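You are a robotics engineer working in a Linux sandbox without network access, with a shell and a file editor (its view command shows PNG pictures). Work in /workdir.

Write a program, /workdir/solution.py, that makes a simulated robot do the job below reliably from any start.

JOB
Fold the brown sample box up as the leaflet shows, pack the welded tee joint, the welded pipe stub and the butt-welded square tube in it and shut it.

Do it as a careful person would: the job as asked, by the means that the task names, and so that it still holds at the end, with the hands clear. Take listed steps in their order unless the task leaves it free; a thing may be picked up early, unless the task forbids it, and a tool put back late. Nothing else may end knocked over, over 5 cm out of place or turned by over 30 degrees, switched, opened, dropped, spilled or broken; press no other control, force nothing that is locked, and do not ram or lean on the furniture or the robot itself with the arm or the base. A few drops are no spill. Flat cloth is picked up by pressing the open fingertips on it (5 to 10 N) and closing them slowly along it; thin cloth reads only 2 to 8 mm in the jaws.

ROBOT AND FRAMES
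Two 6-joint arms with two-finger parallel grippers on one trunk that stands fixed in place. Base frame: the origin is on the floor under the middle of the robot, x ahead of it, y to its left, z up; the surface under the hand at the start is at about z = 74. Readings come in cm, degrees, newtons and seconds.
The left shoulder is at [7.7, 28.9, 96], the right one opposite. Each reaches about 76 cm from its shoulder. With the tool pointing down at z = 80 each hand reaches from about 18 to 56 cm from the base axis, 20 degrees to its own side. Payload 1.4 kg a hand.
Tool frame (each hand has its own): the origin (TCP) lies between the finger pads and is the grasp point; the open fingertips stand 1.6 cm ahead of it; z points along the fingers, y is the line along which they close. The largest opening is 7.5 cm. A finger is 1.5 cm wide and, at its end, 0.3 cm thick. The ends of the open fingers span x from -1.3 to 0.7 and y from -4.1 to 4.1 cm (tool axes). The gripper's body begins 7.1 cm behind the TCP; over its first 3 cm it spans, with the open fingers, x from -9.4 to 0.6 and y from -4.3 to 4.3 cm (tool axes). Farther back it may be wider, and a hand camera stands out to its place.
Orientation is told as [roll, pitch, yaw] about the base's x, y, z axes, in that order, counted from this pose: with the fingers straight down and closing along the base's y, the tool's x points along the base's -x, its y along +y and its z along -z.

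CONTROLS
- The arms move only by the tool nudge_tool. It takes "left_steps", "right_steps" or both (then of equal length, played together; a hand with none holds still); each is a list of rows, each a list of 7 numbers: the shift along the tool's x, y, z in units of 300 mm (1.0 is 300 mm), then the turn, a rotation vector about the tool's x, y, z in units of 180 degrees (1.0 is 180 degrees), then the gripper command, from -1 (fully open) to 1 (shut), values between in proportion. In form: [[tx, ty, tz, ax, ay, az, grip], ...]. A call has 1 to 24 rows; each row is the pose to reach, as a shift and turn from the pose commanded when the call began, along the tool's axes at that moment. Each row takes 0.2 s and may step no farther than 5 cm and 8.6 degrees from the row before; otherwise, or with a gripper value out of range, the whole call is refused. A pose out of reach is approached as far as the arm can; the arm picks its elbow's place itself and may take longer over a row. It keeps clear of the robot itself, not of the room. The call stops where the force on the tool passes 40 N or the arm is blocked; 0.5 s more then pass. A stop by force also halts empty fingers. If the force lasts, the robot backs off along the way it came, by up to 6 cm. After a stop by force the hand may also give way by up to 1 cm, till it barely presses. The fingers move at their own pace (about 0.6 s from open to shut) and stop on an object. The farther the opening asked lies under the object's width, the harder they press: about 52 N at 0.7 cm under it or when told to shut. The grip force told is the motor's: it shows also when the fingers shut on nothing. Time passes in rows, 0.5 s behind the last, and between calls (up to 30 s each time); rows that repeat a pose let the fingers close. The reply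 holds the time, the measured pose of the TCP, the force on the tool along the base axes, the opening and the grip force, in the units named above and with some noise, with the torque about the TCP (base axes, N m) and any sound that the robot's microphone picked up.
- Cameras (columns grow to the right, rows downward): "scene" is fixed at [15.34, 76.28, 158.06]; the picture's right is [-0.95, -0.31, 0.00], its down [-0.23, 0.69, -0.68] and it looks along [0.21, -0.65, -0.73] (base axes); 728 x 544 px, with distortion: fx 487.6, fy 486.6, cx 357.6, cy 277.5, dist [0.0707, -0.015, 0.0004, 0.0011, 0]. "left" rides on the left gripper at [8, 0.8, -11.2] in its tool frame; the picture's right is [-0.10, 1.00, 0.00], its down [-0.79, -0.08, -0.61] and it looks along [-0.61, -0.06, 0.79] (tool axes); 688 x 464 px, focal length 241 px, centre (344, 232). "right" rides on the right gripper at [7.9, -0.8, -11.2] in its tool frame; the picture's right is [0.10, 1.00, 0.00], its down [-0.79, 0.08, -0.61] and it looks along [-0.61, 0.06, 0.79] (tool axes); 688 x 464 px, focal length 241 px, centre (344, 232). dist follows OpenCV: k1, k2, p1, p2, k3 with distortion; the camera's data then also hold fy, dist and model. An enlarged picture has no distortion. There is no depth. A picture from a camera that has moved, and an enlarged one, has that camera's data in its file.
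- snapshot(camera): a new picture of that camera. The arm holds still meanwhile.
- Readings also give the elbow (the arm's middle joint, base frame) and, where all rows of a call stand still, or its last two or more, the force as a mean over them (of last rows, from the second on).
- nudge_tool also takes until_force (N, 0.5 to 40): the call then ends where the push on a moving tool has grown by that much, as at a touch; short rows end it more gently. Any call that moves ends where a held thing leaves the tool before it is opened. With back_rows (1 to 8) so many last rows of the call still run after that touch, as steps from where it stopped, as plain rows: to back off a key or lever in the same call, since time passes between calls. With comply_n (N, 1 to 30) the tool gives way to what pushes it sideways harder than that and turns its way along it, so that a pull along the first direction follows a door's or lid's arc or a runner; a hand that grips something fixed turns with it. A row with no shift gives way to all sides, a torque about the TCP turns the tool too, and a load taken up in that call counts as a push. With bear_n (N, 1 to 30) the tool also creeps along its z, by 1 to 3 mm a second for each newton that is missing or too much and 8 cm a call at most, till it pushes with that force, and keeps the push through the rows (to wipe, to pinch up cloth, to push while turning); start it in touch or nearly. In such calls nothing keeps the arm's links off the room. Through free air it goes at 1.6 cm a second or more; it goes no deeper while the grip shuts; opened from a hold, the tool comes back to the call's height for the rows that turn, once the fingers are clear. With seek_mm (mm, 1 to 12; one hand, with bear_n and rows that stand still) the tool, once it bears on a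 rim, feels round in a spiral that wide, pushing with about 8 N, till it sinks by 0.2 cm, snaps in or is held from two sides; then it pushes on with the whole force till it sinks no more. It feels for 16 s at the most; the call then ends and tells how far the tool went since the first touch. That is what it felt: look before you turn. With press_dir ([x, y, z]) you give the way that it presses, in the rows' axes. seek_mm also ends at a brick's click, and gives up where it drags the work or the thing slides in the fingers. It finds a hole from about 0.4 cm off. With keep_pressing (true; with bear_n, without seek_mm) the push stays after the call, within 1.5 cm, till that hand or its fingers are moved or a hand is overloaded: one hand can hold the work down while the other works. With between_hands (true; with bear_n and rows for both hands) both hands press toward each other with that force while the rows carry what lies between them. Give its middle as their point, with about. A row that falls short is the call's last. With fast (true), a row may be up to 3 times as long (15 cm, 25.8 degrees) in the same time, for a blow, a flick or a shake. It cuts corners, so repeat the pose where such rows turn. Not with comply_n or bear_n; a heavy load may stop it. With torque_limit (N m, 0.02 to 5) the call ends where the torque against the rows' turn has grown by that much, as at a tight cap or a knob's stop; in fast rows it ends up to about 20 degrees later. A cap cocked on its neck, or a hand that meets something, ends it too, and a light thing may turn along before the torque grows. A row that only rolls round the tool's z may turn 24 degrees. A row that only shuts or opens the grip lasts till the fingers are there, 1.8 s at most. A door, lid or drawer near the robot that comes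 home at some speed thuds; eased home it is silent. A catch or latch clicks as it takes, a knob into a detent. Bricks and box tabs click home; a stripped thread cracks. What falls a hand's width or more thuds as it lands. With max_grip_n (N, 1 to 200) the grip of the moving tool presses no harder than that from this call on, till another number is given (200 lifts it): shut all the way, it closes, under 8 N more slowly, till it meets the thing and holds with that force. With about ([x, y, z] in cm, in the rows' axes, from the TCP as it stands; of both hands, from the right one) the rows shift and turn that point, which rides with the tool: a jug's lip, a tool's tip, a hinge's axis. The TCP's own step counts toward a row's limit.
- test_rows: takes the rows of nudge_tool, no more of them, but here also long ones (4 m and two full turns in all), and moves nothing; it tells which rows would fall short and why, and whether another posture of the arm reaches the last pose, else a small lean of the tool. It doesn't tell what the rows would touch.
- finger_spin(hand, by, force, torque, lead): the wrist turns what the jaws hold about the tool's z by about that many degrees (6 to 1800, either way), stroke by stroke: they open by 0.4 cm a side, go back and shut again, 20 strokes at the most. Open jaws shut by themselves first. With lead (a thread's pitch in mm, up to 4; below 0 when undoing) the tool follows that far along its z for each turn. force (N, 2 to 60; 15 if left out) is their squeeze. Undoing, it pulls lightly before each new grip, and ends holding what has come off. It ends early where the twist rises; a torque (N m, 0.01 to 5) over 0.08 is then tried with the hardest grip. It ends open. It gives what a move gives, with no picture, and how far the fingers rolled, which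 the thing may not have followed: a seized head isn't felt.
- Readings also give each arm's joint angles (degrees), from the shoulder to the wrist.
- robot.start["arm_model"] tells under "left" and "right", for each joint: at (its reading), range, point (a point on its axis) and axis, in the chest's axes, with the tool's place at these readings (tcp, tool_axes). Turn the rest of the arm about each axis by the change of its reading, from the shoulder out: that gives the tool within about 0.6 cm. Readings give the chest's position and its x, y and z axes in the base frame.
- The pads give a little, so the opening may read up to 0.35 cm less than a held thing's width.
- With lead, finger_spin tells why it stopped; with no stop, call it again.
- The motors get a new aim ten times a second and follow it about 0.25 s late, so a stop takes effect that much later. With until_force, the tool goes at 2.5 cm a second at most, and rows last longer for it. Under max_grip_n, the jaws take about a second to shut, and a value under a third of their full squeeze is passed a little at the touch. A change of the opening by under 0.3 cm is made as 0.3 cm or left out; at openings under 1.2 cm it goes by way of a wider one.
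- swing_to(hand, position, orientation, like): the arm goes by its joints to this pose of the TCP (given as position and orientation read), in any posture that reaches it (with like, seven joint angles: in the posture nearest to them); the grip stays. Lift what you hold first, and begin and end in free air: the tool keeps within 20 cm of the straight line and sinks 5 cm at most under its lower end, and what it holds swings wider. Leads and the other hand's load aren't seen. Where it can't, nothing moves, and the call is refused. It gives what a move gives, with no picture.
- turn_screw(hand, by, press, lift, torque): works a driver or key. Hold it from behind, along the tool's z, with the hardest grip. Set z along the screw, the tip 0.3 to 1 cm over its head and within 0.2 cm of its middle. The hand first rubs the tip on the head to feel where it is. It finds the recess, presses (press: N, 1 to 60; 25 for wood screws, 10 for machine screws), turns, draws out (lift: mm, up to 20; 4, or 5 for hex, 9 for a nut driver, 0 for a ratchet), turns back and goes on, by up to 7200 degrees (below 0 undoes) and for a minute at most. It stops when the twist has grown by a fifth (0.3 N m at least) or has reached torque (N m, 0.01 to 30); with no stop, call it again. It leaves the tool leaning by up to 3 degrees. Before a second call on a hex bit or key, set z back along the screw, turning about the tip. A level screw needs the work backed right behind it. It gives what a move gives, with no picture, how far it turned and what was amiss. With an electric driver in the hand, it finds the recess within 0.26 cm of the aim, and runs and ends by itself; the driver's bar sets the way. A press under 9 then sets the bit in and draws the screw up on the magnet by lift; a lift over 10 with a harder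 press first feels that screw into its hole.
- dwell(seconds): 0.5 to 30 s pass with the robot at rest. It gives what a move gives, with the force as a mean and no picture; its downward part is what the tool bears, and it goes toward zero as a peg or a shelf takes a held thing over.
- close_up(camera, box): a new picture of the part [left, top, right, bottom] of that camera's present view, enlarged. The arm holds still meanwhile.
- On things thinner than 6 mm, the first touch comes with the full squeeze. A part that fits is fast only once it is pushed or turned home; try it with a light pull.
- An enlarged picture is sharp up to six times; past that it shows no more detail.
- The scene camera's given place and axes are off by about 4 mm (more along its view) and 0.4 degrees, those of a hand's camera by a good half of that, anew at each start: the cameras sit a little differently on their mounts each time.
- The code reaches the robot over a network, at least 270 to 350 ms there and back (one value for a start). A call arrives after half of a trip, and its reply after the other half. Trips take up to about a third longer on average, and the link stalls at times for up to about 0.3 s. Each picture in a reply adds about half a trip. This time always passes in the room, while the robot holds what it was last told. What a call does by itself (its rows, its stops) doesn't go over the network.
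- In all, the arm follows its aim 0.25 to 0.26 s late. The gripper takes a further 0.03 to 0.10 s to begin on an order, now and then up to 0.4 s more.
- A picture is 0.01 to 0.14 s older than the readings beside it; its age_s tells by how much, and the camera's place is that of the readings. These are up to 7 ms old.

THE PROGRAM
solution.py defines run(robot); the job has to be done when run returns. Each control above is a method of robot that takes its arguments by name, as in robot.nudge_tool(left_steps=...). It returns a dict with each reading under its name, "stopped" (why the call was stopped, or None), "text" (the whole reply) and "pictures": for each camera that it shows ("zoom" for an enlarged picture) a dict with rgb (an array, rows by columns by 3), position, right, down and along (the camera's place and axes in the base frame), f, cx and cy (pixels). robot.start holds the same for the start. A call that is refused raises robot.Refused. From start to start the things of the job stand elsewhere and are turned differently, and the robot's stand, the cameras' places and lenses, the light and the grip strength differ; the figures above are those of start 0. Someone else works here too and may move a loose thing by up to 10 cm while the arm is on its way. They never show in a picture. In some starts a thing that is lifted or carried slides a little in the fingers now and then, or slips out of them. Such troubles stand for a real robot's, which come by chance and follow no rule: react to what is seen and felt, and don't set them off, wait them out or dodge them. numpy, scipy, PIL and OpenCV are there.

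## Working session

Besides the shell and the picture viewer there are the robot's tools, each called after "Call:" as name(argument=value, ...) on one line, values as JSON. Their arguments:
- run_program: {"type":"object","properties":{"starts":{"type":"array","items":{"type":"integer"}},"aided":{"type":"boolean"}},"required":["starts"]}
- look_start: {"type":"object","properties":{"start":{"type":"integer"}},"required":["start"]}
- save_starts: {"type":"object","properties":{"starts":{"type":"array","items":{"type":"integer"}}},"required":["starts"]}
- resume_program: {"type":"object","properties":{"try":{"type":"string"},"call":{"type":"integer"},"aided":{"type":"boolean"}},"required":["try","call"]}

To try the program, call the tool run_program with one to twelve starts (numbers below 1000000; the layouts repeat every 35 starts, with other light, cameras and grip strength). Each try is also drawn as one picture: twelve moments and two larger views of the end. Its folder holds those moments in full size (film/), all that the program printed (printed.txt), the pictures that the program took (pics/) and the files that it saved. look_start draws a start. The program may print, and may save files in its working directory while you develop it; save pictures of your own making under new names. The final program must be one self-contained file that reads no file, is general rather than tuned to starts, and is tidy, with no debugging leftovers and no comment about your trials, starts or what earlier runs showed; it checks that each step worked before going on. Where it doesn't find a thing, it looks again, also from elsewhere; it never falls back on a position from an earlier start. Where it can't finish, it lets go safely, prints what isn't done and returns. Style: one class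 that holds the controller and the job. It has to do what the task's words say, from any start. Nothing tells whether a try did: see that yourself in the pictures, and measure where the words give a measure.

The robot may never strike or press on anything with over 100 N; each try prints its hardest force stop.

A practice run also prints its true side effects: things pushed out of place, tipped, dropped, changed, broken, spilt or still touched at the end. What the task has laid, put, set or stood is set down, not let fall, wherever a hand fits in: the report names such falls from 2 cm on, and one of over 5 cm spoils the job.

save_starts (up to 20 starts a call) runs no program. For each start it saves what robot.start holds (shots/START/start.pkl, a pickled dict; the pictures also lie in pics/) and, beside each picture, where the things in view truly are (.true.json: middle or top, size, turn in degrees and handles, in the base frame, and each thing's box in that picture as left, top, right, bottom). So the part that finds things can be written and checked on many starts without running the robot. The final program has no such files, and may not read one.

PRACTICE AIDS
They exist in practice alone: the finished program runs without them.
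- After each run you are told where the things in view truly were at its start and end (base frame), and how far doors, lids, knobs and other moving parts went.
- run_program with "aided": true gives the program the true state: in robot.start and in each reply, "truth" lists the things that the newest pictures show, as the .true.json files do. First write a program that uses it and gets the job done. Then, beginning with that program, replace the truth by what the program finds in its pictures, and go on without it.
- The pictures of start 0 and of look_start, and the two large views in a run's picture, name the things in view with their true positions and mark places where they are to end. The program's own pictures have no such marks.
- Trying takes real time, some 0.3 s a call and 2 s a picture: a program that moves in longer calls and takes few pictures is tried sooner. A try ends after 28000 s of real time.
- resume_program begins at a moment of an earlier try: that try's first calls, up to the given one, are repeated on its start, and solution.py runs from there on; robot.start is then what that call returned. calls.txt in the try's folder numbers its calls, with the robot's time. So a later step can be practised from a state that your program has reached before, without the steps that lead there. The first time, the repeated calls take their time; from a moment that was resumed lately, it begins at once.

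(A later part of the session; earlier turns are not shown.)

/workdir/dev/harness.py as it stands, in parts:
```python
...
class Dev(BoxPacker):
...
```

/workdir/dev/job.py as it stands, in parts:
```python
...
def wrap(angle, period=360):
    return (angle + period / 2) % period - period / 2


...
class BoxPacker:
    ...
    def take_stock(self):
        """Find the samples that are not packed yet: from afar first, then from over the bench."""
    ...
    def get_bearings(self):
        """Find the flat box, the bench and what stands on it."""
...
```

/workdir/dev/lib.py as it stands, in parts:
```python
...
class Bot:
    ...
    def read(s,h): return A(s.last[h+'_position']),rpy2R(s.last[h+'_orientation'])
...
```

```bash
cd /workdir
cat > solution.py <<'E'
import sys; sys.path.insert(0,'/workdir/dev')
from harness import *
def run(robot):
    t=time.time(); b=Dev(robot); b.get_bearings(); b.take_stock()
    for k,p in b.parts.items():
        T=[t for n,t in b.T.items() if k in n][0]
        print(k,np.round(p.centre-T['centre'][:2],1),round(wrap(p.yaw-T['yaw'],180)),round(p.match,2))
    print(time.strftime('%T',time.gmtime(t)),time.strftime('%T'),os.cpu_count(),b.n)
E
cat dev/build.py
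```

```text
"""concatenate src/*.py -> dev/job.py"""
import glob
open('/workdir/dev/job.py','w').write(''.join(open(f).read() for f in sorted(glob.glob('/workdir/src/*.py'))))
```

```bash
cd /workdir; cat > dev/build.py <<'E'
"""concatenate src/*.py -> dev/job.py"""
import glob,os
new=''.join(open(f).read() for f in sorted(glob.glob('/workdir/src/*.py')))
if not os.path.exists('/workdir/dev/job.py') or open('/workdir/dev/job.py').read()!=new:
    t=f'/workdir/dev/job.{os.getpid()}'; open(t,'w').write(new); os.replace(t,'/workdir/dev/job.py')
E
python3 dev/build.py; free -m
```

```text
               total        used        free      shared  buff/cache   available
Mem:            3984         289        3710          13         208        3695
Swap:              0           0           0
```

Call:
run_program(starts=[48,53,58,65,66,67], aided=true)

```text
start 48: the program crashed; ended at 42 s after 25 calls; force stops 0; side effects: none; picture: runs/091_start48/film.png
truly, at the start (base frame, cm): brown sample box middle [52.3, 3.7, 74.1], turned 29.0 degrees; welded tee joint middle [38.1, -26.2, 75.3], turned 75.0 degrees; brown sample box inside top [52.2, 3.8, 74.3], turned 29.0 degrees; welded pipe stub middle [50.8, -27.3, 75.3], turned -44.0 degrees; butt-welded square tube middle [65.4, -27.0, 75.2], turned 91.0 degrees; brown sample box left back ear middle [35.6, 7.4, 74.1], turned to 0.0 degrees (shut 90.0, open 0.0); brown sample box left lid wing middle [31.2, 17.7, 74.1], turned to 0.0 degrees (shut 90.0, open 0.0); brown sample box left side middle [41.0, -2.5, 74.1], turned to 0.0 degrees (shut 90.0, open 0.0); brown sample box back wall middle [46.8, 13.6, 74.1], turned to -0.0 degrees (shut 90.0, open 0.0); brown sample box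 lid middle [41.7, 23.1, 74.1], turned to -0.0 degrees (shut 90.0, open 0.0); brown sample box left front ear middle [46.5, -12.3, 74.1], turned to -0.0 degrees (shut 90.0, open 0.0); brown sample box lid flap middle [36.7, 32.2, 74.1], turned to 0.0 degrees (shut 90.0, open 0.0); brown sample box front wall middle [57.7, -6.2, 74.1], turned to -0.0 degrees (shut 90.0, open 0.0); brown sample box wall top middle [59.2, -8.9, 74.1], turned to -0.0 degrees (shut 90.0, open 0.0); brown sample box right back ear middle [58.1, 19.7, 74.1], turned to 0.0 degrees (shut 90.0, open 0.0); brown sample box right lid wing middle [51.8, 29.0, 74.1], turned to 0.0 degrees (shut 90.0, open 0.0)
truly, at the end (base frame, cm): brown sample box middle [52.3, 3.7, 74.1], turned 29.0 degrees; welded tee joint middle [38.1, -26.2, 75.3], turned 75.0 degrees; brown sample box inside top [52.2, 3.8, 74.3], turned 29.0 degrees; welded pipe stub middle [50.8, -27.3, 75.3], turned -44.0 degrees; butt-welded square tube middle [65.4, -27.0, 75.2], turned 91.0 degrees; brown sample box left front ear middle [46.5, -12.3, 74.1], turned to -0.0 degrees (shut 90.0, open 0.0); brown sample box left side middle [41.0, -2.5, 74.1], turned to 0.0 degrees (shut 90.0, open 0.0); brown sample box inner wall middle [60.6, -11.4, 74.1], turned to -0.0 degrees (shut 90.0, open 0.0); brown sample box wall top middle [59.2, -8.9, 74.1], turned to -0.0 degrees (shut 90.0, open 0.0); brown sample box front wall middle [57.7, -6.2, 74.1], turned to -0.0 degrees (shut 90.0, open 0.0)
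truly, parts that move: brown sample box left back ear turns from 90 (shut) to 0 (open) degrees: 0 at the start, 0 to 0 on the way, 0 at the end; brown sample box left lid wing turns from 90 (shut) to 0 (open) degrees: 0 at the start, 0 to 0 on the way, 0 at the end; brown sample box left side turns from 90 (shut) to 0 (open) degrees: 0 at the start, 0 to 0 on the way, 0 at the end; brown sample box back wall turns from 90 (shut) to 0 (open) degrees: -0 at the start, -0 to -0 on the way, -0 at the end; brown sample box lid turns from 90 (shut) to 0 (open) degrees: -0 at the start, -0 to -0 on the way, -0 at the end; brown sample box left front ear turns from 90 (shut) to 0 (open) degrees: -0 at the start, -0 to -0 on the way, -0 at the end; brown sample box lid flap turns from 90 (shut) to 0 (open) degrees: 0 at the start, 0 to 0 on the way, 0 at the end; brown sample box front wall turns from 90 (shut) to 0 (open) degrees: -0 at the start, -0 to -0 on the way, -0 at the end
[25] stock  T:  |52.3,3.7,29
Traceback (most recent call last):
  File "solution.py", line 4, in run
    t=time.time(); b=Dev(robot); b.get_bearings(); b.take_stock()
                                                   ~~~~~~~~~~~~^^
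  File "/workdir/dev/job.py", line 1638, in take_stock
    raise Trouble(f'the {missing()[0]} is not seen')
job.Trouble: the square tube is not seen

start 53: the program ran to its end; ended at 13 s after 7 calls; force stops 0; side effects: none; picture: runs/091_start53/film.png
truly, at the start (base frame, cm): brown sample box middle [53.2, 20.3, 74.1], turned 18.0 degrees; welded tee joint middle [42.3, -7.0, 75.3], turned 79.0 degrees; brown sample box inside top [53.1, 20.5, 74.3], turned 18.0 degrees; welded pipe stub middle [51.9, -9.2, 75.3], turned 162.0 degrees; butt-welded square tube middle [68.2, -15.1, 75.2], turned 142.0 degrees; brown sample box left front ear middle [44.6, 5.6, 74.1], turned to -0.0 degrees (shut 90.0, open 0.0); brown sample box left side middle [41.0, 16.3, 74.1], turned to 0.0 degrees (shut 90.0, open 0.0); brown sample box left back ear middle [37.5, 26.9, 74.1], turned to 0.0 degrees (shut 90.0, open 0.0); brown sample box left lid wing middle [34.9, 37.9, 74.1], turned to 0.0 degrees (shut 90.0, open 0.0); brown sample box inner wall middle [58.7, 4.0, 74.1], turned to -0.0 degrees (shut 90.0, open 0.0); brown sample box wall top middle [57.7, 6.7, 74.1], turned to -0.0 degrees (shut 90.0, open 0.0); brown sample box front wall middle [56.8, 9.6, 74.1], turned to -0.0 degrees (shut 90.0, open 0.0); brown sample box back wall middle [49.6, 31.1, 74.1], turned to -0.0 degrees (shut 90.0, open 0.0); brown sample box lid middle [46.2, 41.3, 74.1], turned to 0.0 degrees (shut 90.0, open 0.0)
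truly, at the end (base frame, cm): brown sample box middle [53.2, 20.3, 74.1], turned 18.0 degrees; welded tee joint middle [42.3, -7.0, 75.3], turned 79.0 degrees; brown sample box inside top [53.1, 20.5, 74.3], turned 18.0 degrees; welded pipe stub middle [51.9, -9.2, 75.3], turned 162.0 degrees; butt-welded square tube middle [68.2, -15.1, 75.2], turned 142.0 degrees; brown sample box left lid wing middle [34.9, 37.9, 74.1], turned to 0.0 degrees (shut 90.0, open 0.0)
truly, parts that move: brown sample box left front ear turns from 90 (shut) to 0 (open) degrees: -0 at the start, -0 to -0 on the way, -0 at the end; brown sample box left side turns from 90 (shut) to 0 (open) degrees: 0 at the start, 0 to 0 on the way, 0 at the end; brown sample box left back ear turns from 90 (shut) to 0 (open) degrees: 0 at the start, 0 to 0 on the way, 0 at the end; brown sample box left lid wing turns from 90 (shut) to 0 (open) degrees: 0 at the start, 0 to 0 on the way, 0 at the end; brown sample box inner wall turns from 90 (shut) to 0 (open) degrees: -0 at the start, -0 to -0 on the way, -0 at the end; brown sample box wall top turns from 90 (shut) to 0 (open) degrees: -0 at the start, -0 to -0 on the way, -0 at the end; brown sample box front wall turns from 90 (shut) to 0 (open) degrees: -0 at the start, -0 to -0 on the way, -0 at the end; brown sample box back wall turns from 90 (shut) to 0 (open) degrees: -0 at the start, -0 to -0 on the way, -0 at the end
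[7] stock  T:  |53.2,20.3,18
square tube [0.  0.1] -2 0.76
pipe stub [0.1 0.3] -1 0.86
tee joint [0.1 0.3] 1 0.88
20:10:07 20:10:33 2 7

start 58: the program ran to its end; ended at 20 s after 12 calls; force stops 0; side effects: none; picture: runs/091_start58/film.png
truly, at the start (base frame, cm): brown sample box middle [52.2, 18.6, 74.1], turned 21.0 degrees; welded tee joint middle [36.6, -6.1, 75.3], turned 64.0 degrees; brown sample box inside top [52.1, 18.7, 74.3], turned 21.0 degrees; welded pipe stub middle [52.8, -9.5, 75.3], turned 87.0 degrees; butt-welded square tube middle [58.8, -23.0, 75.2], turned 98.0 degrees; brown sample box left back ear middle [36.2, 24.5, 74.1], turned to 0.0 degrees (shut 90.0, open 0.0); brown sample box left side middle [40.2, 14.0, 74.1], turned to 0.0 degrees (shut 90.0, open 0.0); brown sample box back wall middle [48.1, 29.1, 74.1], turned to -0.0 degrees (shut 90.0, open 0.0); brown sample box left lid wing middle [33.1, 35.3, 74.1], turned to 0.0 degrees (shut 90.0, open 0.0); brown sample box left front ear middle [44.3, 3.5, 74.1], turned to -0.0 degrees (shut 90.0, open 0.0); brown sample box lid middle [44.2, 39.2, 74.1], turned to 0.0 degrees (shut 90.0, open 0.0); brown sample box front wall middle [56.3, 8.0, 74.1], turned to -0.0 degrees (shut 90.0, open 0.0); brown sample box wall top middle [57.3, 5.2, 74.1], turned to -0.0 degrees (shut 90.0, open 0.0); brown sample box right back ear middle [60.1, 33.7, 74.1], turned to 0.0 degrees (shut 90.0, open 0.0); brown sample box right side middle [64.1, 23.2, 74.1], turned to 0.0 degrees (shut 90.0, open 0.0); brown sample box inner wall middle [58.4, 2.5, 74.1], turned to -0.0 degrees (shut 90.0, open 0.0)
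truly, at the end (base frame, cm): brown sample box middle [52.2, 18.6, 74.1], turned 21.0 degrees; welded tee joint middle [36.6, -6.1, 75.3], turned 64.0 degrees; brown sample box inside top [52.1, 18.7, 74.3], turned 21.0 degrees; welded pipe stub middle [52.8, -9.5, 75.3], turned 87.0 degrees; butt-welded square tube middle [58.8, -23.0, 75.2], turned 98.0 degrees; brown sample box left front ear middle [44.3, 3.5, 74.1], turned to -0.0 degrees (shut 90.0, open 0.0); brown sample box inner wall middle [58.4, 2.5, 74.1], turned to -0.0 degrees (shut 90.0, open 0.0); brown sample box left lid wing middle [33.1, 35.3, 74.1], turned to 0.0 degrees (shut 90.0, open 0.0); brown sample box wall top middle [57.3, 5.2, 74.1], turned to -0.0 degrees (shut 90.0, open 0.0); brown sample box left side middle [40.2, 14.0, 74.1], turned to 0.0 degrees (shut 90.0, open 0.0)
truly, parts that move: brown sample box left back ear turns from 90 (shut) to 0 (open) degrees: 0 at the start, 0 to 0 on the way, 0 at the end; brown sample box left side turns from 90 (shut) to 0 (open) degrees: 0 at the start, 0 to 0 on the way, 0 at the end; brown sample box back wall turns from 90 (shut) to 0 (open) degrees: -0 at the start, -0 to -0 on the way, -0 at the end; brown sample box left lid wing turns from 90 (shut) to 0 (open) degrees: 0 at the start, 0 to 0 on the way, 0 at the end; brown sample box left front ear turns from 90 (shut) to 0 (open) degrees: -0 at the start, -0 to -0 on the way, -0 at the end; brown sample box lid turns from 90 (shut) to 0 (open) degrees: 0 at the start, 0 to 0 on the way, 0 at the end; brown sample box front wall turns from 90 (shut) to 0 (open) degrees: -0 at the start, -0 to -0 on the way, -0 at the end; brown sample box wall top turns from 90 (shut) to 0 (open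) degrees: -0 at the start, -0 to -0 on the way, -0 at the end
[12] stock  T:  |52.2,18.6,21
square tube [ 0.4 -0. ] 5 0.71
pipe stub [ 0.3 -0.5] 88 0.81
tee joint [-0.1  0. ] 1 0.87
20:10:03 20:10:44 2 12

start 65: the program ran to its end; ended at 13 s after 7 calls; force stops 0; side effects: none; picture: runs/091_start65/film.png
truly, at the start (base frame, cm): brown sample box middle [48.3, 17.2, 74.1], turned -13.0 degrees; welded tee joint middle [65.5, -6.8, 75.3], turned 141.0 degrees; brown sample box inside top [48.4, 17.4, 74.3], turned -13.0 degrees; welded pipe stub middle [42.2, -10.1, 75.3], turned -165.0 degrees; butt-welded square tube middle [51.6, -18.6, 75.2], turned 100.0 degrees; brown sample box inner wall middle [44.6, 0.4, 74.1], turned to -0.0 degrees (shut 90.0, open 0.0); brown sample box left front ear middle [33.4, 9.0, 74.1], turned to -0.0 degrees (shut 90.0, open 0.0); brown sample box left side middle [35.8, 20.0, 74.1], turned to 0.0 degrees (shut 90.0, open 0.0); brown sample box wall top middle [45.2, 3.2, 74.1], turned to -0.0 degrees (shut 90.0, open 0.0); brown sample box front wall middle [45.9, 6.2, 74.1], turned to -0.0 degrees (shut 90.0, open 0.0); brown sample box left back ear middle [38.3, 31.0, 74.1], turned to 0.0 degrees (shut 90.0, open 0.0); brown sample box back wall middle [50.8, 28.3, 74.1], turned to -0.0 degrees (shut 90.0, open 0.0); brown sample box right front ear middle [58.4, 3.4, 74.1], turned to -0.0 degrees (shut 90.0, open 0.0); brown sample box left lid wing middle [41.8, 41.7, 74.1], turned to 0.0 degrees (shut 90.0, open 0.0); brown sample box right side middle [60.8, 14.4, 74.1], turned to 0.0 degrees (shut 90.0, open 0.0); brown sample box lid middle [53.2, 38.8, 74.1], turned to 0.0 degrees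 (shut 90.0, open 0.0)
truly, at the end (base frame, cm): brown sample box middle [48.3, 17.2, 74.1], turned -13.0 degrees; welded tee joint middle [65.5, -6.8, 75.3], turned 141.0 degrees; brown sample box inside top [48.4, 17.4, 74.3], turned -13.0 degrees; welded pipe stub middle [42.2, -10.1, 75.3], turned -165.0 degrees; butt-welded square tube middle [51.6, -18.6, 75.2], turned 100.0 degrees
truly, parts that move: brown sample box inner wall turns from 90 (shut) to 0 (open) degrees: -0 at the start, -0 to -0 on the way, -0 at the end; brown sample box left front ear turns from 90 (shut) to 0 (open) degrees: -0 at the start, -0 to -0 on the way, -0 at the end; brown sample box left side turns from 90 (shut) to 0 (open) degrees: 0 at the start, 0 to 0 on the way, 0 at the end; brown sample box wall top turns from 90 (shut) to 0 (open) degrees: -0 at the start, -0 to -0 on the way, -0 at the end; brown sample box front wall turns from 90 (shut) to 0 (open) degrees: -0 at the start, -0 to -0 on the way, -0 at the end; brown sample box left back ear turns from 90 (shut) to 0 (open) degrees: 0 at the start, 0 to 0 on the way, 0 at the end; brown sample box back wall turns from 90 (shut) to 0 (open) degrees: -0 at the start, -0 to -0 on the way, -0 at the end; brown sample box right front ear turns from 90 (shut) to 0 (open) degrees: -0 at the start, -0 to -0 on the way, -0 at the end
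[7] stock  T:  |48.3,17.2,-13
square tube [ 0.2 -0.1] 1 0.81
tee joint [ 0.1 -0.2] 0 0.9
pipe stub [ 0.1 -0.1] 0 0.9
20:10:07 20:10:33 2 7

start 66: the program ran to its end; ended at 12 s after 7 calls; force stops 0; side effects: none; picture: runs/091_start66/film.png
truly, at the start (base frame, cm): brown sample box middle [47.9, 16.3, 74.1], turned -16.0 degrees; welded tee joint middle [54.1, -23.9, 75.3], turned -20.0 degrees; brown sample box inside top [47.9, 16.5, 74.3], turned -16.0 degrees; welded pipe stub middle [42.3, -12.7, 75.3], turned 5.0 degrees; butt-welded square tube middle [56.1, -13.7, 75.2], turned 108.0 degrees; brown sample box left side middle [35.5, 19.8, 74.1], turned to 0.0 degrees (shut 90.0, open 0.0); brown sample box left front ear middle [32.5, 9.0, 74.1], turned to -0.0 degrees (shut 90.0, open 0.0); brown sample box front wall middle [44.8, 5.4, 74.1], turned to -0.0 degrees (shut 90.0, open 0.0); brown sample box left back ear middle [38.6, 30.6, 74.1], turned to 0.0 degrees (shut 90.0, open 0.0); brown sample box wall top middle [44.0, 2.5, 74.1], turned to -0.0 degrees (shut 90.0, open 0.0); brown sample box inner wall middle [43.2, -0.3, 74.1], turned to -0.0 degrees (shut 90.0, open 0.0); brown sample box back wall middle [50.9, 27.2, 74.1], turned to -0.0 degrees (shut 90.0, open 0.0); brown sample box right side middle [60.2, 12.9, 74.1], turned to 0.0 degrees (shut 90.0, open 0.0); brown sample box right front ear middle [57.1, 2.0, 74.1], turned to -0.0 degrees (shut 90.0, open 0.0); brown sample box left lid wing middle [42.6, 41.1, 74.1], turned to 0.0 degrees (shut 90.0, open 0.0); brown sample box lid middle [53.8, 37.6, 74.1], turned to 0.0 degrees (shut 90.0, open 0.0)
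truly, at the end (base frame, cm): brown sample box middle [47.9, 16.3, 74.1], turned -16.0 degrees; welded tee joint middle [54.1, -23.9, 75.3], turned -20.0 degrees; brown sample box inside top [47.9, 16.5, 74.3], turned -16.0 degrees; welded pipe stub middle [42.3, -12.7, 75.3], turned 5.0 degrees; butt-welded square tube middle [56.1, -13.7, 75.2], turned 108.0 degrees
truly, parts that move: brown sample box left side turns from 90 (shut) to 0 (open) degrees: 0 at the start, 0 to 0 on the way, 0 at the end; brown sample box left front ear turns from 90 (shut) to 0 (open) degrees: -0 at the start, -0 to -0 on the way, -0 at the end; brown sample box front wall turns from 90 (shut) to 0 (open) degrees: -0 at the start, -0 to -0 on the way, -0 at the end; brown sample box left back ear turns from 90 (shut) to 0 (open) degrees: 0 at the start, 0 to 0 on the way, 0 at the end; brown sample box wall top turns from 90 (shut) to 0 (open) degrees: -0 at the start, -0 to -0 on the way, -0 at the end; brown sample box inner wall turns from 90 (shut) to 0 (open) degrees: -0 at the start, -0 to -0 on the way, -0 at the end; brown sample box back wall turns from 90 (shut) to 0 (open) degrees: -0 at the start, -0 to -0 on the way, -0 at the end; brown sample box right side turns from 90 (shut) to 0 (open) degrees: 0 at the start, 0 to 0 on the way, 0 at the end
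[7] stock  T:  |47.9,16.3,-16
square tube [0.5 0.3] 2 0.86
tee joint [0.6 0.4] 2 0.92
pipe stub [0.4 0.3] 0 0.92
20:10:50 20:11:15 2 7

start 67: the program crashed; ended at 42 s after 25 calls; force stops 0; side effects: none; picture: runs/091_start67/film.png
truly, at the start (base frame, cm): brown sample box middle [47.2, 19.4, 74.1], turned -173.0 degrees; welded tee joint middle [50.0, -26.0, 75.3], turned 45.0 degrees; brown sample box inside top [47.2, 19.2, 74.3], turned -173.0 degrees; welded pipe stub middle [31.3, -13.0, 75.3], turned 53.0 degrees; butt-welded square tube middle [62.9, -25.3, 75.2], turned 83.0 degrees; brown sample box right lid wing middle [38.2, -4.3, 74.1], turned to 0.0 degrees (shut 90.0, open 0.0); brown sample box right back ear middle [35.8, 6.7, 74.1], turned to 0.0 degrees (shut 90.0, open 0.0); brown sample box lid flap middle [51.1, -12.8, 74.1], turned to 0.0 degrees (shut 90.0, open 0.0); brown sample box right side middle [34.4, 17.9, 74.1], turned to 0.0 degrees (shut 90.0, open 0.0); brown sample box lid middle [49.8, -2.6, 74.1], turned to 0.0 degrees (shut 90.0, open 0.0); brown sample box back wall middle [48.5, 8.2, 74.1], turned to -0.0 degrees (shut 90.0, open 0.0); brown sample box right front ear middle [33.1, 29.0, 74.1], turned to -0.0 degrees (shut 90.0, open 0.0); brown sample box left lid wing middle [61.6, -1.5, 74.1], turned to 0.0 degrees (shut 90.0, open 0.0); brown sample box front wall middle [45.8, 30.7, 74.1], turned to -0.0 degrees (shut 90.0, open 0.0); brown sample box wall top middle [45.5, 33.6, 74.1], turned to -0.0 degrees (shut 90.0, open 0.0); brown sample box left back ear middle [61.2, 9.8, 74.1], turned to 0.0 degrees (shut 90.0, open 0.0)
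truly, at the end (base frame, cm): brown sample box middle [47.2, 19.4, 74.1], turned -173.0 degrees; welded tee joint middle [50.0, -26.0, 75.3], turned 45.0 degrees; brown sample box inside top [47.2, 19.2, 74.3], turned -173.0 degrees; welded pipe stub middle [31.3, -13.0, 75.3], turned 53.0 degrees; butt-welded square tube middle [62.9, -25.3, 75.2], turned 83.0 degrees; brown sample box lid flap middle [51.1, -12.8, 74.1], turned to 0.0 degrees (shut 90.0, open 0.0); brown sample box right lid wing middle [38.2, -4.3, 74.1], turned to 0.0 degrees (shut 90.0, open 0.0); brown sample box lid middle [49.8, -2.6, 74.1], turned to 0.0 degrees (shut 90.0, open 0.0); brown sample box right front ear middle [33.1, 29.0, 74.1], turned to -0.0 degrees (shut 90.0, open 0.0)
truly, parts that move: brown sample box right lid wing turns from 90 (shut) to 0 (open) degrees: 0 at the start, 0 to 0 on the way, 0 at the end; brown sample box right back ear turns from 90 (shut) to 0 (open) degrees: 0 at the start, 0 to 0 on the way, 0 at the end; brown sample box lid flap turns from 90 (shut) to 0 (open) degrees: 0 at the start, 0 to 0 on the way, 0 at the end; brown sample box right side turns from 90 (shut) to 0 (open) degrees: 0 at the start, 0 to 0 on the way, 0 at the end; brown sample box lid turns from 90 (shut) to 0 (open) degrees: 0 at the start, 0 to 0 on the way, 0 at the end; brown sample box back wall turns from 90 (shut) to 0 (open) degrees: -0 at the start, -0 to -0 on the way, -0 at the end; brown sample box right front ear turns from 90 (shut) to 0 (open) degrees: -0 at the start, -0 to -0 on the way, -0 at the end; brown sample box left lid wing turns from 90 (shut) to 0 (open) degrees: 0 at the start, 0 to 0 on the way, 0 at the end
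[25] stock  T:  |47.2,19.4,-173
Traceback (most recent call last):
  File "solution.py", line 4, in run
    t=time.time(); b=Dev(robot); b.get_bearings(); b.take_stock()
                                                   ~~~~~~~~~~~~^^
  File "/workdir/dev/job.py", line 1638, in take_stock
    raise Trouble(f'the {missing()[0]} is not seen')
job.Trouble: the square tube is not seen
```

```bash
cd /workdir
cat src/d_room.py; ls runs/091_start48/pics; python3 - <<'E'
import cv2,glob,numpy as np
rows=[]
for r in ('091_start48','091_start67'):
    P=sorted(glob.glob(f'runs/{r}/pics/*.png')); P=[p for p in P if 'zoom' in p]+[p for p in P if 'right' in p][2:4]
    rows.append(np.hstack([cv2.resize(cv2.imread(p),(560,390)) for p in P]))
cv2.imwrite('/tmp/a.png',np.vstack(rows))
E
```

```text
    # ------------------------------------------------------------------ the bench and the samples

    def sample_mask(self, cam, kind, pose, window):
        """The pixels of a window of the picture that a sample at (x, y, yaw) covers."""
        rows, columns = window
        mask = np.zeros((rows.stop - rows.start, columns.stop - columns.start), np.uint8)
        for piece in SAMPLES[kind]:
            pixels = self.project(cam, piece @ rot(Z, pose[2]).T + vec(*pose[:2], TABLE))
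            hull = cv2.convexHull(np.int32(16 * (pixels - [columns.start + .5, rows.start + .5])))
            cv2.fillConvexPoly(mask, hull, 1, shift=4)
        return mask > 0

    def fit_sample(self, cam, steel, window, centre):
        """The sample whose outline best covers the steel in a window of the picture."""
        seen = cam['clear'][window] > 0

        def overlap(kind, pose):
            mask = self.sample_mask(cam, kind, pose, window)
            common = steel[mask].sum()
            return common / ((mask & seen).sum() + steel.sum() - common)

        found = []
        for kind in SAMPLES:
            pose = max((vec(*centre, yaw) for yaw in range(0, 180, 15)), key=lambda pose: overlap(kind, pose))
            for size in (.8, .8, .4, .4, .4, .2, .2, .1):
                for step in np.diag([size, size, 12 * size]):
                    pose = max((pose, pose - step, pose + step), key=lambda pose: overlap(kind, pose))
            found.append(SimpleNamespace(kind=kind, centre=pose[:2], yaw=pose[2], match=overlap(kind, pose)))
        return max(found, key=lambda part: part.match)

    def find_samples(self, view):
        """The samples in a picture: grey patches of the right shape on the blue bench or on card."""
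        cam = self.camera(view)
        tone, light = cam['tone'], cam['light']
        bench = np.float32(tone < -.85)
        level = gaussian_filter(light * bench, 25) / (gaussian_filter(bench, 25) + 1e-6)
        on_card = self.outline(cam, self.frames()) > 0
        steel = np.where(on_card, -tone / .4, (tone + .9 + .45 * np.clip(light - level, -.7, .3)) / .35)
        steel = np.clip(steel, 0, 1) * (tone < -.15) * cam['clear']
        patches = cv2.morphologyEx(np.uint8(steel > .55), cv2.MORPH_OPEN, np.ones((4, 4)))
        _, labels, boxes, middles = cv2.connectedComponentsWithStats(
            cv2.morphologyEx(patches, cv2.MORPH_CLOSE, np.ones((3, 3))))
        parts = []
        for label, ((left, top, width, height, area), middle) in enumerate(zip(boxes, middles)):
            x, y, _ = centre = self.ground(cam, middle + .5, TABLE + 1.1)
            scale = cam['f'] / ((centre - cam['eye']) @ cam['axes'][:, 2])
            if not (10 < area / scale ** 2 < 65 and scale > 5 and self.bench_edge < x < 78 and self.bench_end < y < 55):
                continue
            pad = int(1.5 * scale)
            window = (slice(max(top - pad, 0), min(top + height + pad, len(labels))),
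                      slice(max(left - pad, 0), min(left + width + pad, labels.shape[1])))
            near = cv2.dilate(np.uint8(labels[window] == label), np.ones((5, 5))) > 0
            around = (bench[window] > 0) | (steel[window] < .3) & (on_card[window] | (tone[window] < -.5))
            if around[~near].mean() > .5 and cam['clear'][window][near].mean() > .92:
                parts.append(self.fit_sample(cam, steel[window] * near, window, centre[:2]))
        return [part for part in parts if part.match > .7]

    def map_bench(self, views):
        """Find the bench's near edge and right end, and how far each spot is from what stands on it."""
        free, seen = np.zeros((2, *PLAN_SIZE), bool)
        for cam in map(self.camera, views):
            blue = (cam['tone'] < -.72) & (cam['light'] < np.median(cam['light'][cam['tone'] < -.85]) + .7)
            card = cv2.dilate(self.outline(cam, self.frames()), np.ones((9, 9))) > 0
            free |= self.top_view(cam, np.float32(blue & (cam['clear'] > 0) | card)) > .5
            seen |= self.top_view(cam, np.float32(cam['clear'])) > .5
        x, y = np.meshgrid(*(corner + np.arange(size) for corner, size in zip(PLAN_CORNER, PLAN_SIZE)), indexing='ij')
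        _, labels, boxes, _ = cv2.connectedComponentsWithStats(
            cv2.morphologyEx(np.uint8(free), cv2.MORPH_OPEN, np.ones((3, 3))))
        bench = labels == 1 + boxes[1:, 4].argmax()
        self.bench_edge = np.percentile([x[bench[:, j], j].min() for j in np.flatnonzero(bench.sum(0) > 8)], 25)
        self.bench_end = np.percentile([y[i, bench[i]].min() for i in np.flatnonzero(bench.sum(1) > 8)], 20)
        taken = seen & ~free & (x > self.bench_edge + 25) & (y > self.bench_end + 5)
        taken = cv2.morphologyEx(np.uint8(taken), cv2.MORPH_OPEN, np.ones((3, 3)))
        _, labels, boxes, _ = cv2.connectedComponentsWithStats(taken)
        taken = (taken > 0) & (boxes[labels, 4] > 60) | (x == x.max())
        self.room = distance_transform_edt(~taken) - distance_transform_edt(taken)

000_left.json
000_left.png
000_right.json
000_right.png
000_scene.json
000_scene.png
005_scene.json
005_scene.png
006_left.json
006_left.png
007_right.json
007_right.png
008_zoom.json
008_zoom.png
010_right.json
010_right.png
013_right.json
013_right.png
015_right.json
015_right.png
018_right.json
018_right.png
020_right.json
020_right.png
023_right.json
023_right.png
025_right.json
025_right.png
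028_right.json
028_right.png
030_right.json
030_right.png
```

View /tmp/a.png

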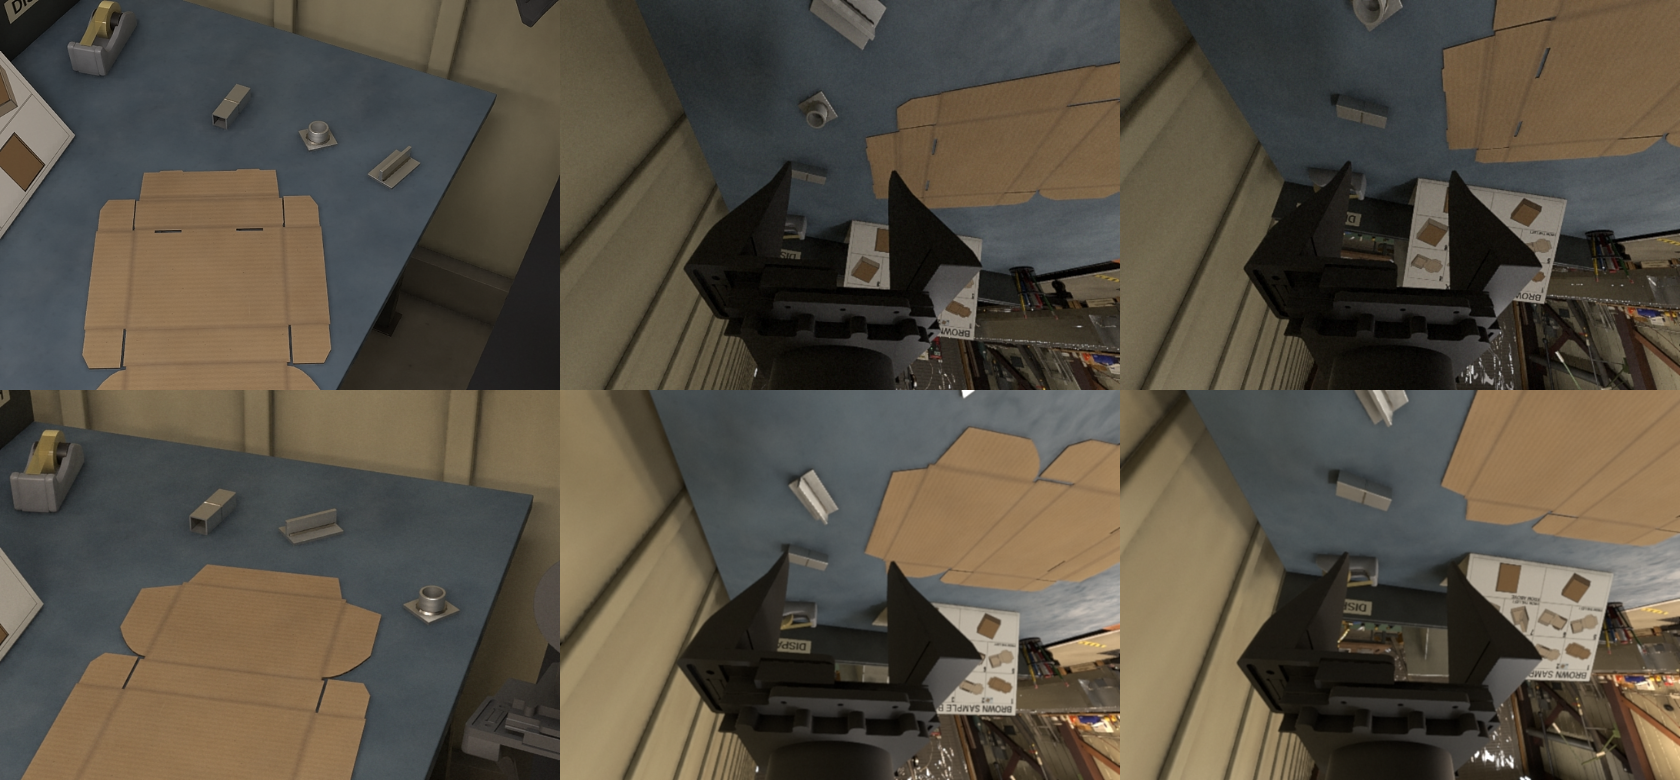

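```bash
cd /workdir; cat src/c_see.py; cat dev/parts_test.py; cat runs/091_start48/pics/010_right.json | head -c 700
```

```text
    # ------------------------------------------------------------------ model of the box

    @staticmethod
    def border(name):
        """Corners, sides and outward normals of a panel's outline."""
        corners = np.array(PANELS[name][3], float)
        sides = np.roll(corners, -1, 0) - corners
        normals = sides[:, ::-1] * [1, -1] / np.linalg.norm(sides, axis=1)[:, None]
        return corners, sides, normals * np.sign(((corners - corners.mean(0)) * normals).sum())

    def within(self, panel, uv):
        corners, _, normals = self.borders[panel]
        return (uv @ normals.T < (corners * normals).sum(1)).all(-1)

    @staticmethod
    def hangs_on(name, ancestor):
        while name not in (None, ancestor):
            name = PANELS[name][0]
        return name is not None

    def edge_samples(self):
        """Rows (panel, u, v, outward u, outward v, is a crease) along all cut edges and creases."""
        samples = []
        for i, name in enumerate(NAMES):
            children = [j for j, other in enumerate(NAMES) if PANELS[other][0] == name]
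            for corner, side, normal in zip(*self.borders[i]):
                n = max(1, int(np.linalg.norm(side) / .6))
                for uv in corner + side * ((np.arange(n) + .5) / n)[:, None]:
                    if any(self.within(j, uv + .15 * normal) for j in children):
                        continue
                    if name == 'inner wall' and normal[1] < -.9 and 3.9 < abs(uv[0]) < 7.3:
                        uv = uv + .25 * normal
                    samples.append((i, *uv, *normal, normal @ PANELS[name][2] < -.999))
        samples += [(0, s * u, -8 - .2 * t, 0, t, 0)
                    for s in (-1, 1) for t in (-1, 1) for u in np.linspace(4.2, 7, 5)]
        return np.array(samples)

    def frames(self, state=None):
        """For each panel, the rotation and shift from the flat blank to the base frame."""
        state = self.state if state is None else state
        x, y, yaw = state[BOX]
        turns, shifts = [rot(Z, yaw)], [vec(x, y, TABLE + CARD / 2)]
        for name in NAMES[1:]:
            parent, crease, (du, dv), _ = PANELS[name]
            R, t = turns[NAMES.index(parent)], shifts[NAMES.index(parent)]
            fold, crease = rot((dv, -du, 0), state[CREASE[name]]), vec(*crease, 0)
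            turns.append(R @ fold)
            shifts.append(R @ (crease - fold @ crease) + t)
        return np.array(turns), np.array(shifts)

    def on(self, name, u, v, w=0.):
        """Base-frame place of the blank's point (u, v), w over the panel's middle plane."""
        turns, shifts = self.frames()
        return turns[NAMES.index(name)] @ vec(u, v, w) + shifts[NAMES.index(name)]

    def corners(self, state=None):
        return np.vstack([corners @ R[:, :2].T + t
                          for (corners, _, _), R, t in zip(self.borders, *self.frames(state))])

    def rim(self):
        """Points along all edges of the box."""
        return self.placed(self.frames(), self.edges[::3], 200 * Z)[0]

    def angle(self, name):
        return self.state[CREASE[name]]

    def expect(self, index, spread, value=None):
        """Forget what was known of some states, after the hands have moved them."""
        index = np.atleast_1d(index)
        self.covariance[index, :] = self.covariance[:, index] = 0
        self.covariance[index, index] = np.square(spread)
        if value is not None:
            self.state[index] = value

    def moved(self, by, creases=None):
        """The box may have slid so far, and these creases stand at about (angle, spread)."""
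        self.covariance[BOX, BOX] += np.square([by, by, 3 * by])
        for name, (angle, spread) in (creases or {}).items():
            self.expect(CREASE[name], spread, angle)

    def crossings(self, frames, eye, points):
        """For each panel, how far along eye -> point (1 at the point) the ray meets it."""
        found = np.full((len(NAMES), len(points)), np.inf)
        for i, (R, t) in enumerate(zip(*frames)):
            start, along = (eye - t) @ R, (points - eye) @ R
            s = -start[2] / np.where(abs(along[:, 2]) < 1e-9, 1e-9, along[:, 2])
            met = (s > 0) & self.within(i, start[:2] + along[:, :2] * s[:, None])
            found[i, met] = s[met]
        return found

    # ------------------------------------------------------------------ cameras

    @staticmethod
    def camera_axes(picture):
        return np.stack([picture['right'], picture['down'], picture['along']], 1)

    def camera(self, view, state=None):
        """The view with its camera's true place; 'twists' tells how each state moves that."""
        state = self.state if state is None else state
        name, twists = view['name'], np.zeros((STATES, 6))
        if name == 'scene':
            eye = view['position'] + state[SCENE[:3]]
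            axes = rot(state[SCENE[3:]]) @ self.camera_axes(view)
            twists[SCENE] = self.free_twists(np.eye(3), eye)
        else:
            offset, mount = self.mount[name]
            R = Rotation.from_matrix(self.camera_axes(view) @ mount.T).as_matrix()
            p, R, joints, places = self.truly(name, view['position'] - R @ offset, R, state)
            errors = state[ARM[name]]
            eye, axes = p + R @ (offset + errors[9:12]), R @ rot(errors[12:]) @ mount
            twists[ARM[name]] = np.vstack([self.twist(joints, places), np.eye(3, 6),
                                           self.free_twists(R.T, eye)])
            view = {**view, 'tool': (p, R)}
        return {**view, 'eye': eye, 'axes': axes, 'twists': twists}

    @staticmethod
    def twist(axis, through):
        """Velocity at the origin and spin of a turn by one degree."""
        return np.radians(np.concatenate([np.cross(through, axis), axis], -1))

    def free_twists(self, axes, centre):
        return np.vstack([np.c_[axes, np.zeros((3, 3))], self.twist(axes, centre)])

    @staticmethod
    def project(cam, points):
        local = (points - cam['eye']) @ cam['axes']
        x, y = local[..., 0] / local[..., 2], local[..., 1] / local[..., 2]
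        if 'dist' in cam:
            k1, k2, p1, p2, k3 = cam['dist']
            r2 = x * x + y * y
            gain = 1 + r2 * (k1 + r2 * (k2 + r2 * k3))
            x, y = (x * gain + 2 * p1 * x * y + p2 * (r2 + 2 * x * x),
                    y * gain + 2 * p2 * x * y + p1 * (r2 + 2 * y * y))
        return np.stack([cam['f'] * x + cam['cx'], cam.get('fy', cam['f']) * y + cam['cy']], -1)

    @staticmethod
    def rays(cam, pixels):
        xy = (pixels - vec(cam['cx'], cam['cy'])) / vec(cam['f'], cam.get('fy', cam['f']))
        if 'dist' in cam:
            xy = cv2.undistortPoints(xy.reshape(-1, 1, 2), np.eye(3),
                                     vec(*cam['dist'])).reshape(xy.shape)
        return xy @ cam['axes'][:, :2].T + cam['axes'][:, 2]

    def ground(self, cam, pixels, z=TABLE):
        rays = self.rays(cam, pixels)
        return cam['eye'] + rays * (z - cam['eye'][2]) / np.minimum(rays[..., 2:], -1e-3)

    @staticmethod
    def sample(image, pixels):
        return map_coordinates(image, [pixels[..., 1] - .5, pixels[..., 0] - .5],
                               order=1, mode='nearest')

    def clear_of_arms(self, cam):
        """Mask of the pixels that the robot's arms do not hide."""
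        mask = np.ones(cam['rgb'].shape[:2], np.uint8)
        for hand in HANDS:
            balls = self.body(hand, *self.reading(hand), self.width(hand))
            local = (balls[:, :3] - cam['eye']) @ cam['axes']
            ahead = local[:, 2] > np.maximum(2 * balls[:, 3], .5 * np.linalg.norm(local, axis=1))
            radii = cam['f'] * balls[ahead, 3] / local[ahead, 2]
            for pixel, radius in zip(self.project(cam, balls[ahead, :3]), radii):
                cv2.circle(mask, (int(pixel[0]), int(pixel[1])), int(radius), 0, -1)
        return mask

    def view(self, name, picture):
        """A picture with 'light' (log of red) and 'tone' (0 on card, -1 on the blue bench)."""
        view = {**picture, 'name': name, 'position': np.array(picture['position'])}
        view['clear'] = self.clear_of_arms(self.camera(view))
        rgb = cv2.GaussianBlur(picture['rgb'].astype(np.float32), (0, 0), .7) + 4
        warmth = cv2.GaussianBlur(np.log(rgb[..., 0] / rgb[..., 2]), (0, 0), .8)
        pixels = np.stack(np.meshgrid(np.arange(2., rgb.shape[1], 4),
                                      np.arange(2., rgb.shape[0], 4)), -1)
        spots = self.ground(self.camera(view), pixels)
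        bench = ((abs(spots[..., 0] - 45) < 30) & (abs(spots[..., 1] - 15) < 55)
                 & (rgb[2::4, 2::4].mean(2) > 55) & (view['clear'][2::4, 2::4] > 0))
        counts = np.histogram(warmth[2::4, 2::4][bench], 200, (-.7, 1.3))[0]
        counts = gaussian_filter(counts.astype(float), 3) + 1
        pairs = counts[94:164] * gaussian_filter(counts, 4)[30:100]
        card = .245 + np.argmax(pairs) / 100
        return {**view, 'light': np.log(rgb[..., 0]), 'tone': (warmth - card) / .64}

    def snapshot(self, name):
        return self.view(name, self.call('snapshot', camera=name)['pictures'][name])

    def close_up(self, points, margin=15):
        """The scene camera's enlarged picture of what lies round these points."""
        pixels = self.project(self.camera(self.scene), points)
        size = self.scene['rgb'].shape[1::-1]
        box = np.clip([pixels.min(0) - margin, pixels.max(0) + margin], 0, size)
        reply = self.call('close_up', camera='scene', box=box.astype(int).ravel().tolist())
        return self.view('scene', reply['pictures']['zoom'])

    # ------------------------------------------------------------------ fitting the model

    def placed(self, frames, edges, eye):
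        """Edge samples as the eye sees them: points, outward and face normals.

        A crease shows only where it is the rim of both its panels; elsewhere its normal is zero.
        """
        panels, creases = edges[:, 0].astype(int), edges[:, 5:] > 0
        turns, shifts = (part[panels] for part in frames)
        points = np.einsum('nij,nj->ni', turns[:, :, :2], edges[:, 1:3]) + shifts
        outward = np.einsum('nij,nj->ni', turns[:, :, :2], edges[:, 3:5])
        faces = turns[:, :, 2] * np.sign(((eye - points) * turns[:, :, 2]).sum(1))[:, None]
        along = np.cross(faces, outward)
        rim = np.cross(along, eye - points)
        rim /= np.linalg.norm(rim, axis=1)[:, None]
        parents = np.einsum('nij,nj->ni', frames[0][PARENTS[panels], :, :2], edges[:, 3:5])
        shows = (rim * parents).sum(1)[:, None] < -.03
        return (points + np.where(creases, rim, faces) * CARD / 2, np.where(creases, rim * shows, outward),
                np.where(creases, np.cross(rim, along), faces))

    def visible_edges(self, cam, frames, edges):
        """The samples in sight: rows, pixels, image normals, edge widths, and if card is behind."""
        points, outward, faces = self.placed(frames, edges, cam['eye'])
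        depth = (points - cam['eye']) @ cam['axes'][:, 2]
        ahead = (depth > 4) & outward.any(1)
        edges, points, outward, faces, depth = (a[ahead] for a in (edges, points, outward, faces, depth))
        pixels = self.project(cam, points)
        along = self.project(cam, points + .1 * np.cross(faces, outward)) - pixels
        normals = along[:, ::-1] * [1, -1] / np.linalg.norm(along, axis=1)[:, None]
        out = 10 * ((self.project(cam, points + .1 * outward) - pixels) * normals).sum(1)
        normals *= np.sign(out)[:, None]
        nearer = self.crossings(frames, cam['eye'], points - .1 * outward)
        panels = edges[:, 0].astype(int)
        nearer[[panels, np.where(edges[:, 5], PARENTS[panels], panels)], np.arange(len(edges))] = np.inf
        keep = ((pixels > 4).all(1) & (pixels < vec(*cam['light'].shape[::-1]) - 4).all(1)
                & (abs(out) > 1.2) & ~(nearer < 1 - .1 / depth).any(0)
                & (self.sample(cam['clear'], pixels) > 0))
        edges, pixels, normals = edges[keep], pixels[keep], normals[keep]
        thick = np.maximum(3, CARD * cam['f'] / depth[keep]) + 1
        if not len(edges):
            return edges, pixels, normals, thick, np.zeros(0, bool)
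        beyond = cam['eye'] + self.rays(cam, pixels + normals * (thick[:, None] + 1))
        return edges, pixels, normals, thick, np.isfinite(self.crossings(frames, cam['eye'], beyond)).any(0)

    def evidence(self, cam, pixels, normals, thick, on_card, offsets, sure):
        """How much the picture looks like a cut edge at these offsets along the normals."""
        def line(image, shift):
            reach = offsets + np.reshape(shift, (-1, 1))
            return self.sample(cam[image], pixels[:, None] + normals[:, None] * reach[..., None])

        drop = line('light', -.75) - line('light', .75)
        card, beyond = line('tone', -3) > -.3, line('tone', thick)
        bright = line('light', thick) - line('light', -3) > -.55
        free = card & ((beyond < -.75) | (sure & bright & (beyond < -.3)))
        outline = free * (np.maximum(drop, 0) + .3 * (line('tone', -1) - line('tone', 1)))
        overlap = (card & (beyond > -.3) & sure) * np.maximum(drop, -.6 * drop)
        return np.where(on_card[:, None], overlap, outline)

    def slopes(self, cam, frames, edges, points, normals):
        """How the samples move along their image normals with each state and with the camera."""
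        local = (points - cam['eye']) @ cam['axes']
        pull = np.c_[normals, -(normals * local[:, :2]).sum(1) / local[:, 2]]
        pull = cam['f'] / local[:, 2:] * pull @ cam['axes'].T
        wrench = np.c_[pull, np.cross(points, pull)]
        turns, shifts = frames
        slopes = -wrench @ cam['twists'].T
        slopes[:, BOX] = wrench @ self.free_twists(np.eye(3), shifts[0])[[0, 1, 5]].T
        hinges = np.array([self.twist(R @ vec(dv, -du, 0), R @ vec(*crease, 0) + t)
                           for R, t, (_, crease, (du, dv), _) in zip(turns, shifts, PANELS.values())])
        slopes[:, BOX[-1] + 1:] = wrench @ hinges[1:].T * self.carried_by[edges[:, 0].astype(int)]
        return np.c_[slopes, -wrench @ self.free_twists(np.eye(3), cam['eye']).T]

    def fit(self, view, state, covariance, samples):
        """Pull the model's edges onto the picture's. Returns state, covariance, matches, tries."""
        shake = np.square([.05, .05, .05, .15, .15, .15]) * (.1 if view['name'] == 'scene' else 1)
        prior = np.diag(np.r_[np.zeros(STATES), shake])
        prior[:STATES, :STATES] = covariance
        stiffness, known = np.linalg.inv(prior), prior
        mean = guess = np.r_[state, np.zeros(6)]

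        def model():
            cam = self.camera(view, guess)
            cam.update(eye=cam['eye'] + guess[-6:-3], axes=rot(guess[-3:]) @ cam['axes'])
            return cam, self.frames(guess)

        for doubt in (1, .5, .25, .1, .03, .01, 0, 0):
            cam, frames = model()
            edges, pixels, normals, thick, on_card = self.visible_edges(cam, frames, samples)
            if len(edges) < 6:
                return state, covariance, 0, 0
            J = self.slopes(cam, frames, edges, self.placed(frames, edges, cam['eye'])[0], normals)
            reach = np.minimum(2 + 2.5 * np.sqrt((J @ (known + doubt ** 2 * prior) * J).sum(1)), 45)
            offsets = reach[:, None] * np.linspace(-1, 1, int(np.clip(3 * reach.max(), 11, 91)))
            score = self.evidence(cam, pixels, normals, thick, on_card, offsets, reach[:, None] < 8)
            near = np.minimum(score, .3 + .2 * score) * (1 - .5 * (offsets / reach[:, None]) ** 2)
            found = offsets[np.arange(len(edges)), np.argmax(near, 1)]
            offsets = found[:, None] + np.linspace(-1, 1, 9)
            score = self.evidence(cam, pixels, normals, thick, on_card, offsets, reach[:, None] < 8)
            peak = np.maximum(score - .8 * score.max(1)[:, None], 1e-9)
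            targets = pixels + normals * ((offsets * peak).sum(1) / peak.sum(1))[:, None]
            trust = (score.max(1) > .05) * np.clip(score.max(1) / .2, 0, 1) * np.where(on_card, .5, 1)
            for narrowing in (2, 4, 6):
                points = self.placed(frames, edges, cam['eye'])[0]
                miss = ((self.project(cam, points) - targets) * normals).sum(1)
                J = self.slopes(cam, frames, edges, points, normals)
                scale = np.maximum(.8, reach / narrowing)
                weight = trust / (1 + (miss / scale) ** 2) ** 2 / (2 * scale) ** 2
                known = np.linalg.inv(stiffness + J.T @ (J * weight[:, None]))
                guess = guess - known @ (J.T @ (weight * miss) + stiffness @ (guess - mean))
                cam, frames = model()
        matches = int(((trust > 0) & (abs(miss) < 1.3)).sum())
        return guess[:STATES], known[:STATES, :STATES], matches, np.where(on_card, .4, 1).sum()

    def outline(self, cam, frames, shrink=1):
        """Mask of the pixels that the model's card covers."""
        mask = np.zeros(cam['light'][::shrink, ::shrink].shape, np.uint8)
        for (corners, _, _), R, t in zip(self.borders, *frames):
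            ring = corners @ R[:, :2].T + t
            ring = (ring[:, None] + (np.roll(ring, -1, 0) - ring)[:, None]
                    * np.arange(0, 1, .1)[:, None]).reshape(-1, 3)
            ring = ring[(ring - cam['eye']) @ cam['axes'][:, 2] > 2]
            if len(ring) > 2:
                pixels = (self.project(cam, ring) - .5) / shrink
                cv2.fillPoly(mask, [np.round(16 * pixels).astype(np.int32)], 1, shift=4)
        return mask

    def agreement(self, cam, frames):
        """The share of the bands just inside and outside the outline that look as they should."""
        mask = self.outline(cam, frames)
        inner = cv2.erode(mask, np.ones((5, 5))) - cv2.erode(mask, np.ones((13, 13)))
        outer = cv2.dilate(mask, np.ones((17, 17))) - cv2.dilate(mask, np.ones((9, 9)))
        card = (cam['tone'] > -.2) & (cam['light'] > 4.3) & (cam['clear'] > 0)
        bench = (cam['tone'] < -.8) & (cam['clear'] > 0)
        right = card[inner > 0].sum() + bench[outer > 0].sum()
        return right / (1 + right + bench[inner > 0].sum() + card[outer > 0].sum())

import sys; sys.path.insert(0,'/workdir/dev')
from harness import *
I=[]
for n in map(int,sys.argv[1:]):
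    m=Mock(n); b=Dev(m); b.begin(); b.bench_edge,b.bench_end=15,-50
    V=[b.view(c,m.start['pictures'][c]) for c in ('scene','left','right')]
    T={t['name']:t for t in m.start['truth'] if 'weld' in t['name']}; o=f'{n}'; allp=[]
    for v in V:
        t0=time.process_time(); P=b.find_samples(v); o+=f" |{v['name'][0]}"; allp+=P
        for p in P:
            k=min(T,key=lambda k:np.linalg.norm(T[k]['centre'][:2]-p.centre+b.gauge[:2])); d=np.linalg.norm(T[k]['centre'][:2]-p.centre+b.gauge[:2])
            a=abs(wrap(p.yaw-T[k]['yaw'],90 if 'stub' in k else 180))
            o+=f" {p.kind[:3]}{p.match:.2f}"+(f"(d{d:.1f})" if d>.8 else '')+(f"(a{a:.0f})" if a>8 and 'stub' not in k else '')+('' if p.kind in k else '(WRONG)')
    b.parts=allp; b.map_bench(V); print(o,'edge',b.bench_edge,b.bench_end)
    im=cv2.applyColorMap(np.clip(b.room*8+20,0,255).astype(np.uint8),cv2.COLORMAP_BONE); im[b.room<0]=(0,0,255)
    for p in allp: cv2.circle(im,(int(p.centre[1]+55),int(p.centre[0]-5)),2,(0,255,0),-1)
    im[int(b.bench_edge-5)]=(255,0,0); im[:,int(b.bench_end+55)]=(255,0,0)
    for c in b.corners(): cv2.circle(im,(int(c[1]+55),int(c[0]-5)),0,(0,160,255),-1)
    im=cv2.resize(im[::-1,::-1],None,fx=2,fy=2,interpolation=0); cv2.putText(im,str(n),(2,150),0,.5,(0,255,255),1); I.append(im)
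while len(I)%7: I.append(0*I[0])
cv2.imwrite('/tmp/a.png',np.vstack([np.hstack(I[k:k+7]) for k in range(0,len(I),7)]))
{"position": [30.91, -26.49, 101.89], "right": [-0.2608, 0.9649, -0.0321], "down": [0.5103, 0.166, 0.8439], "along": [0.8195, 0.2037, -0.5355], "f": 241.3, "cx": 344.0, "cy": 232.0, "age_s": 0.023}
```

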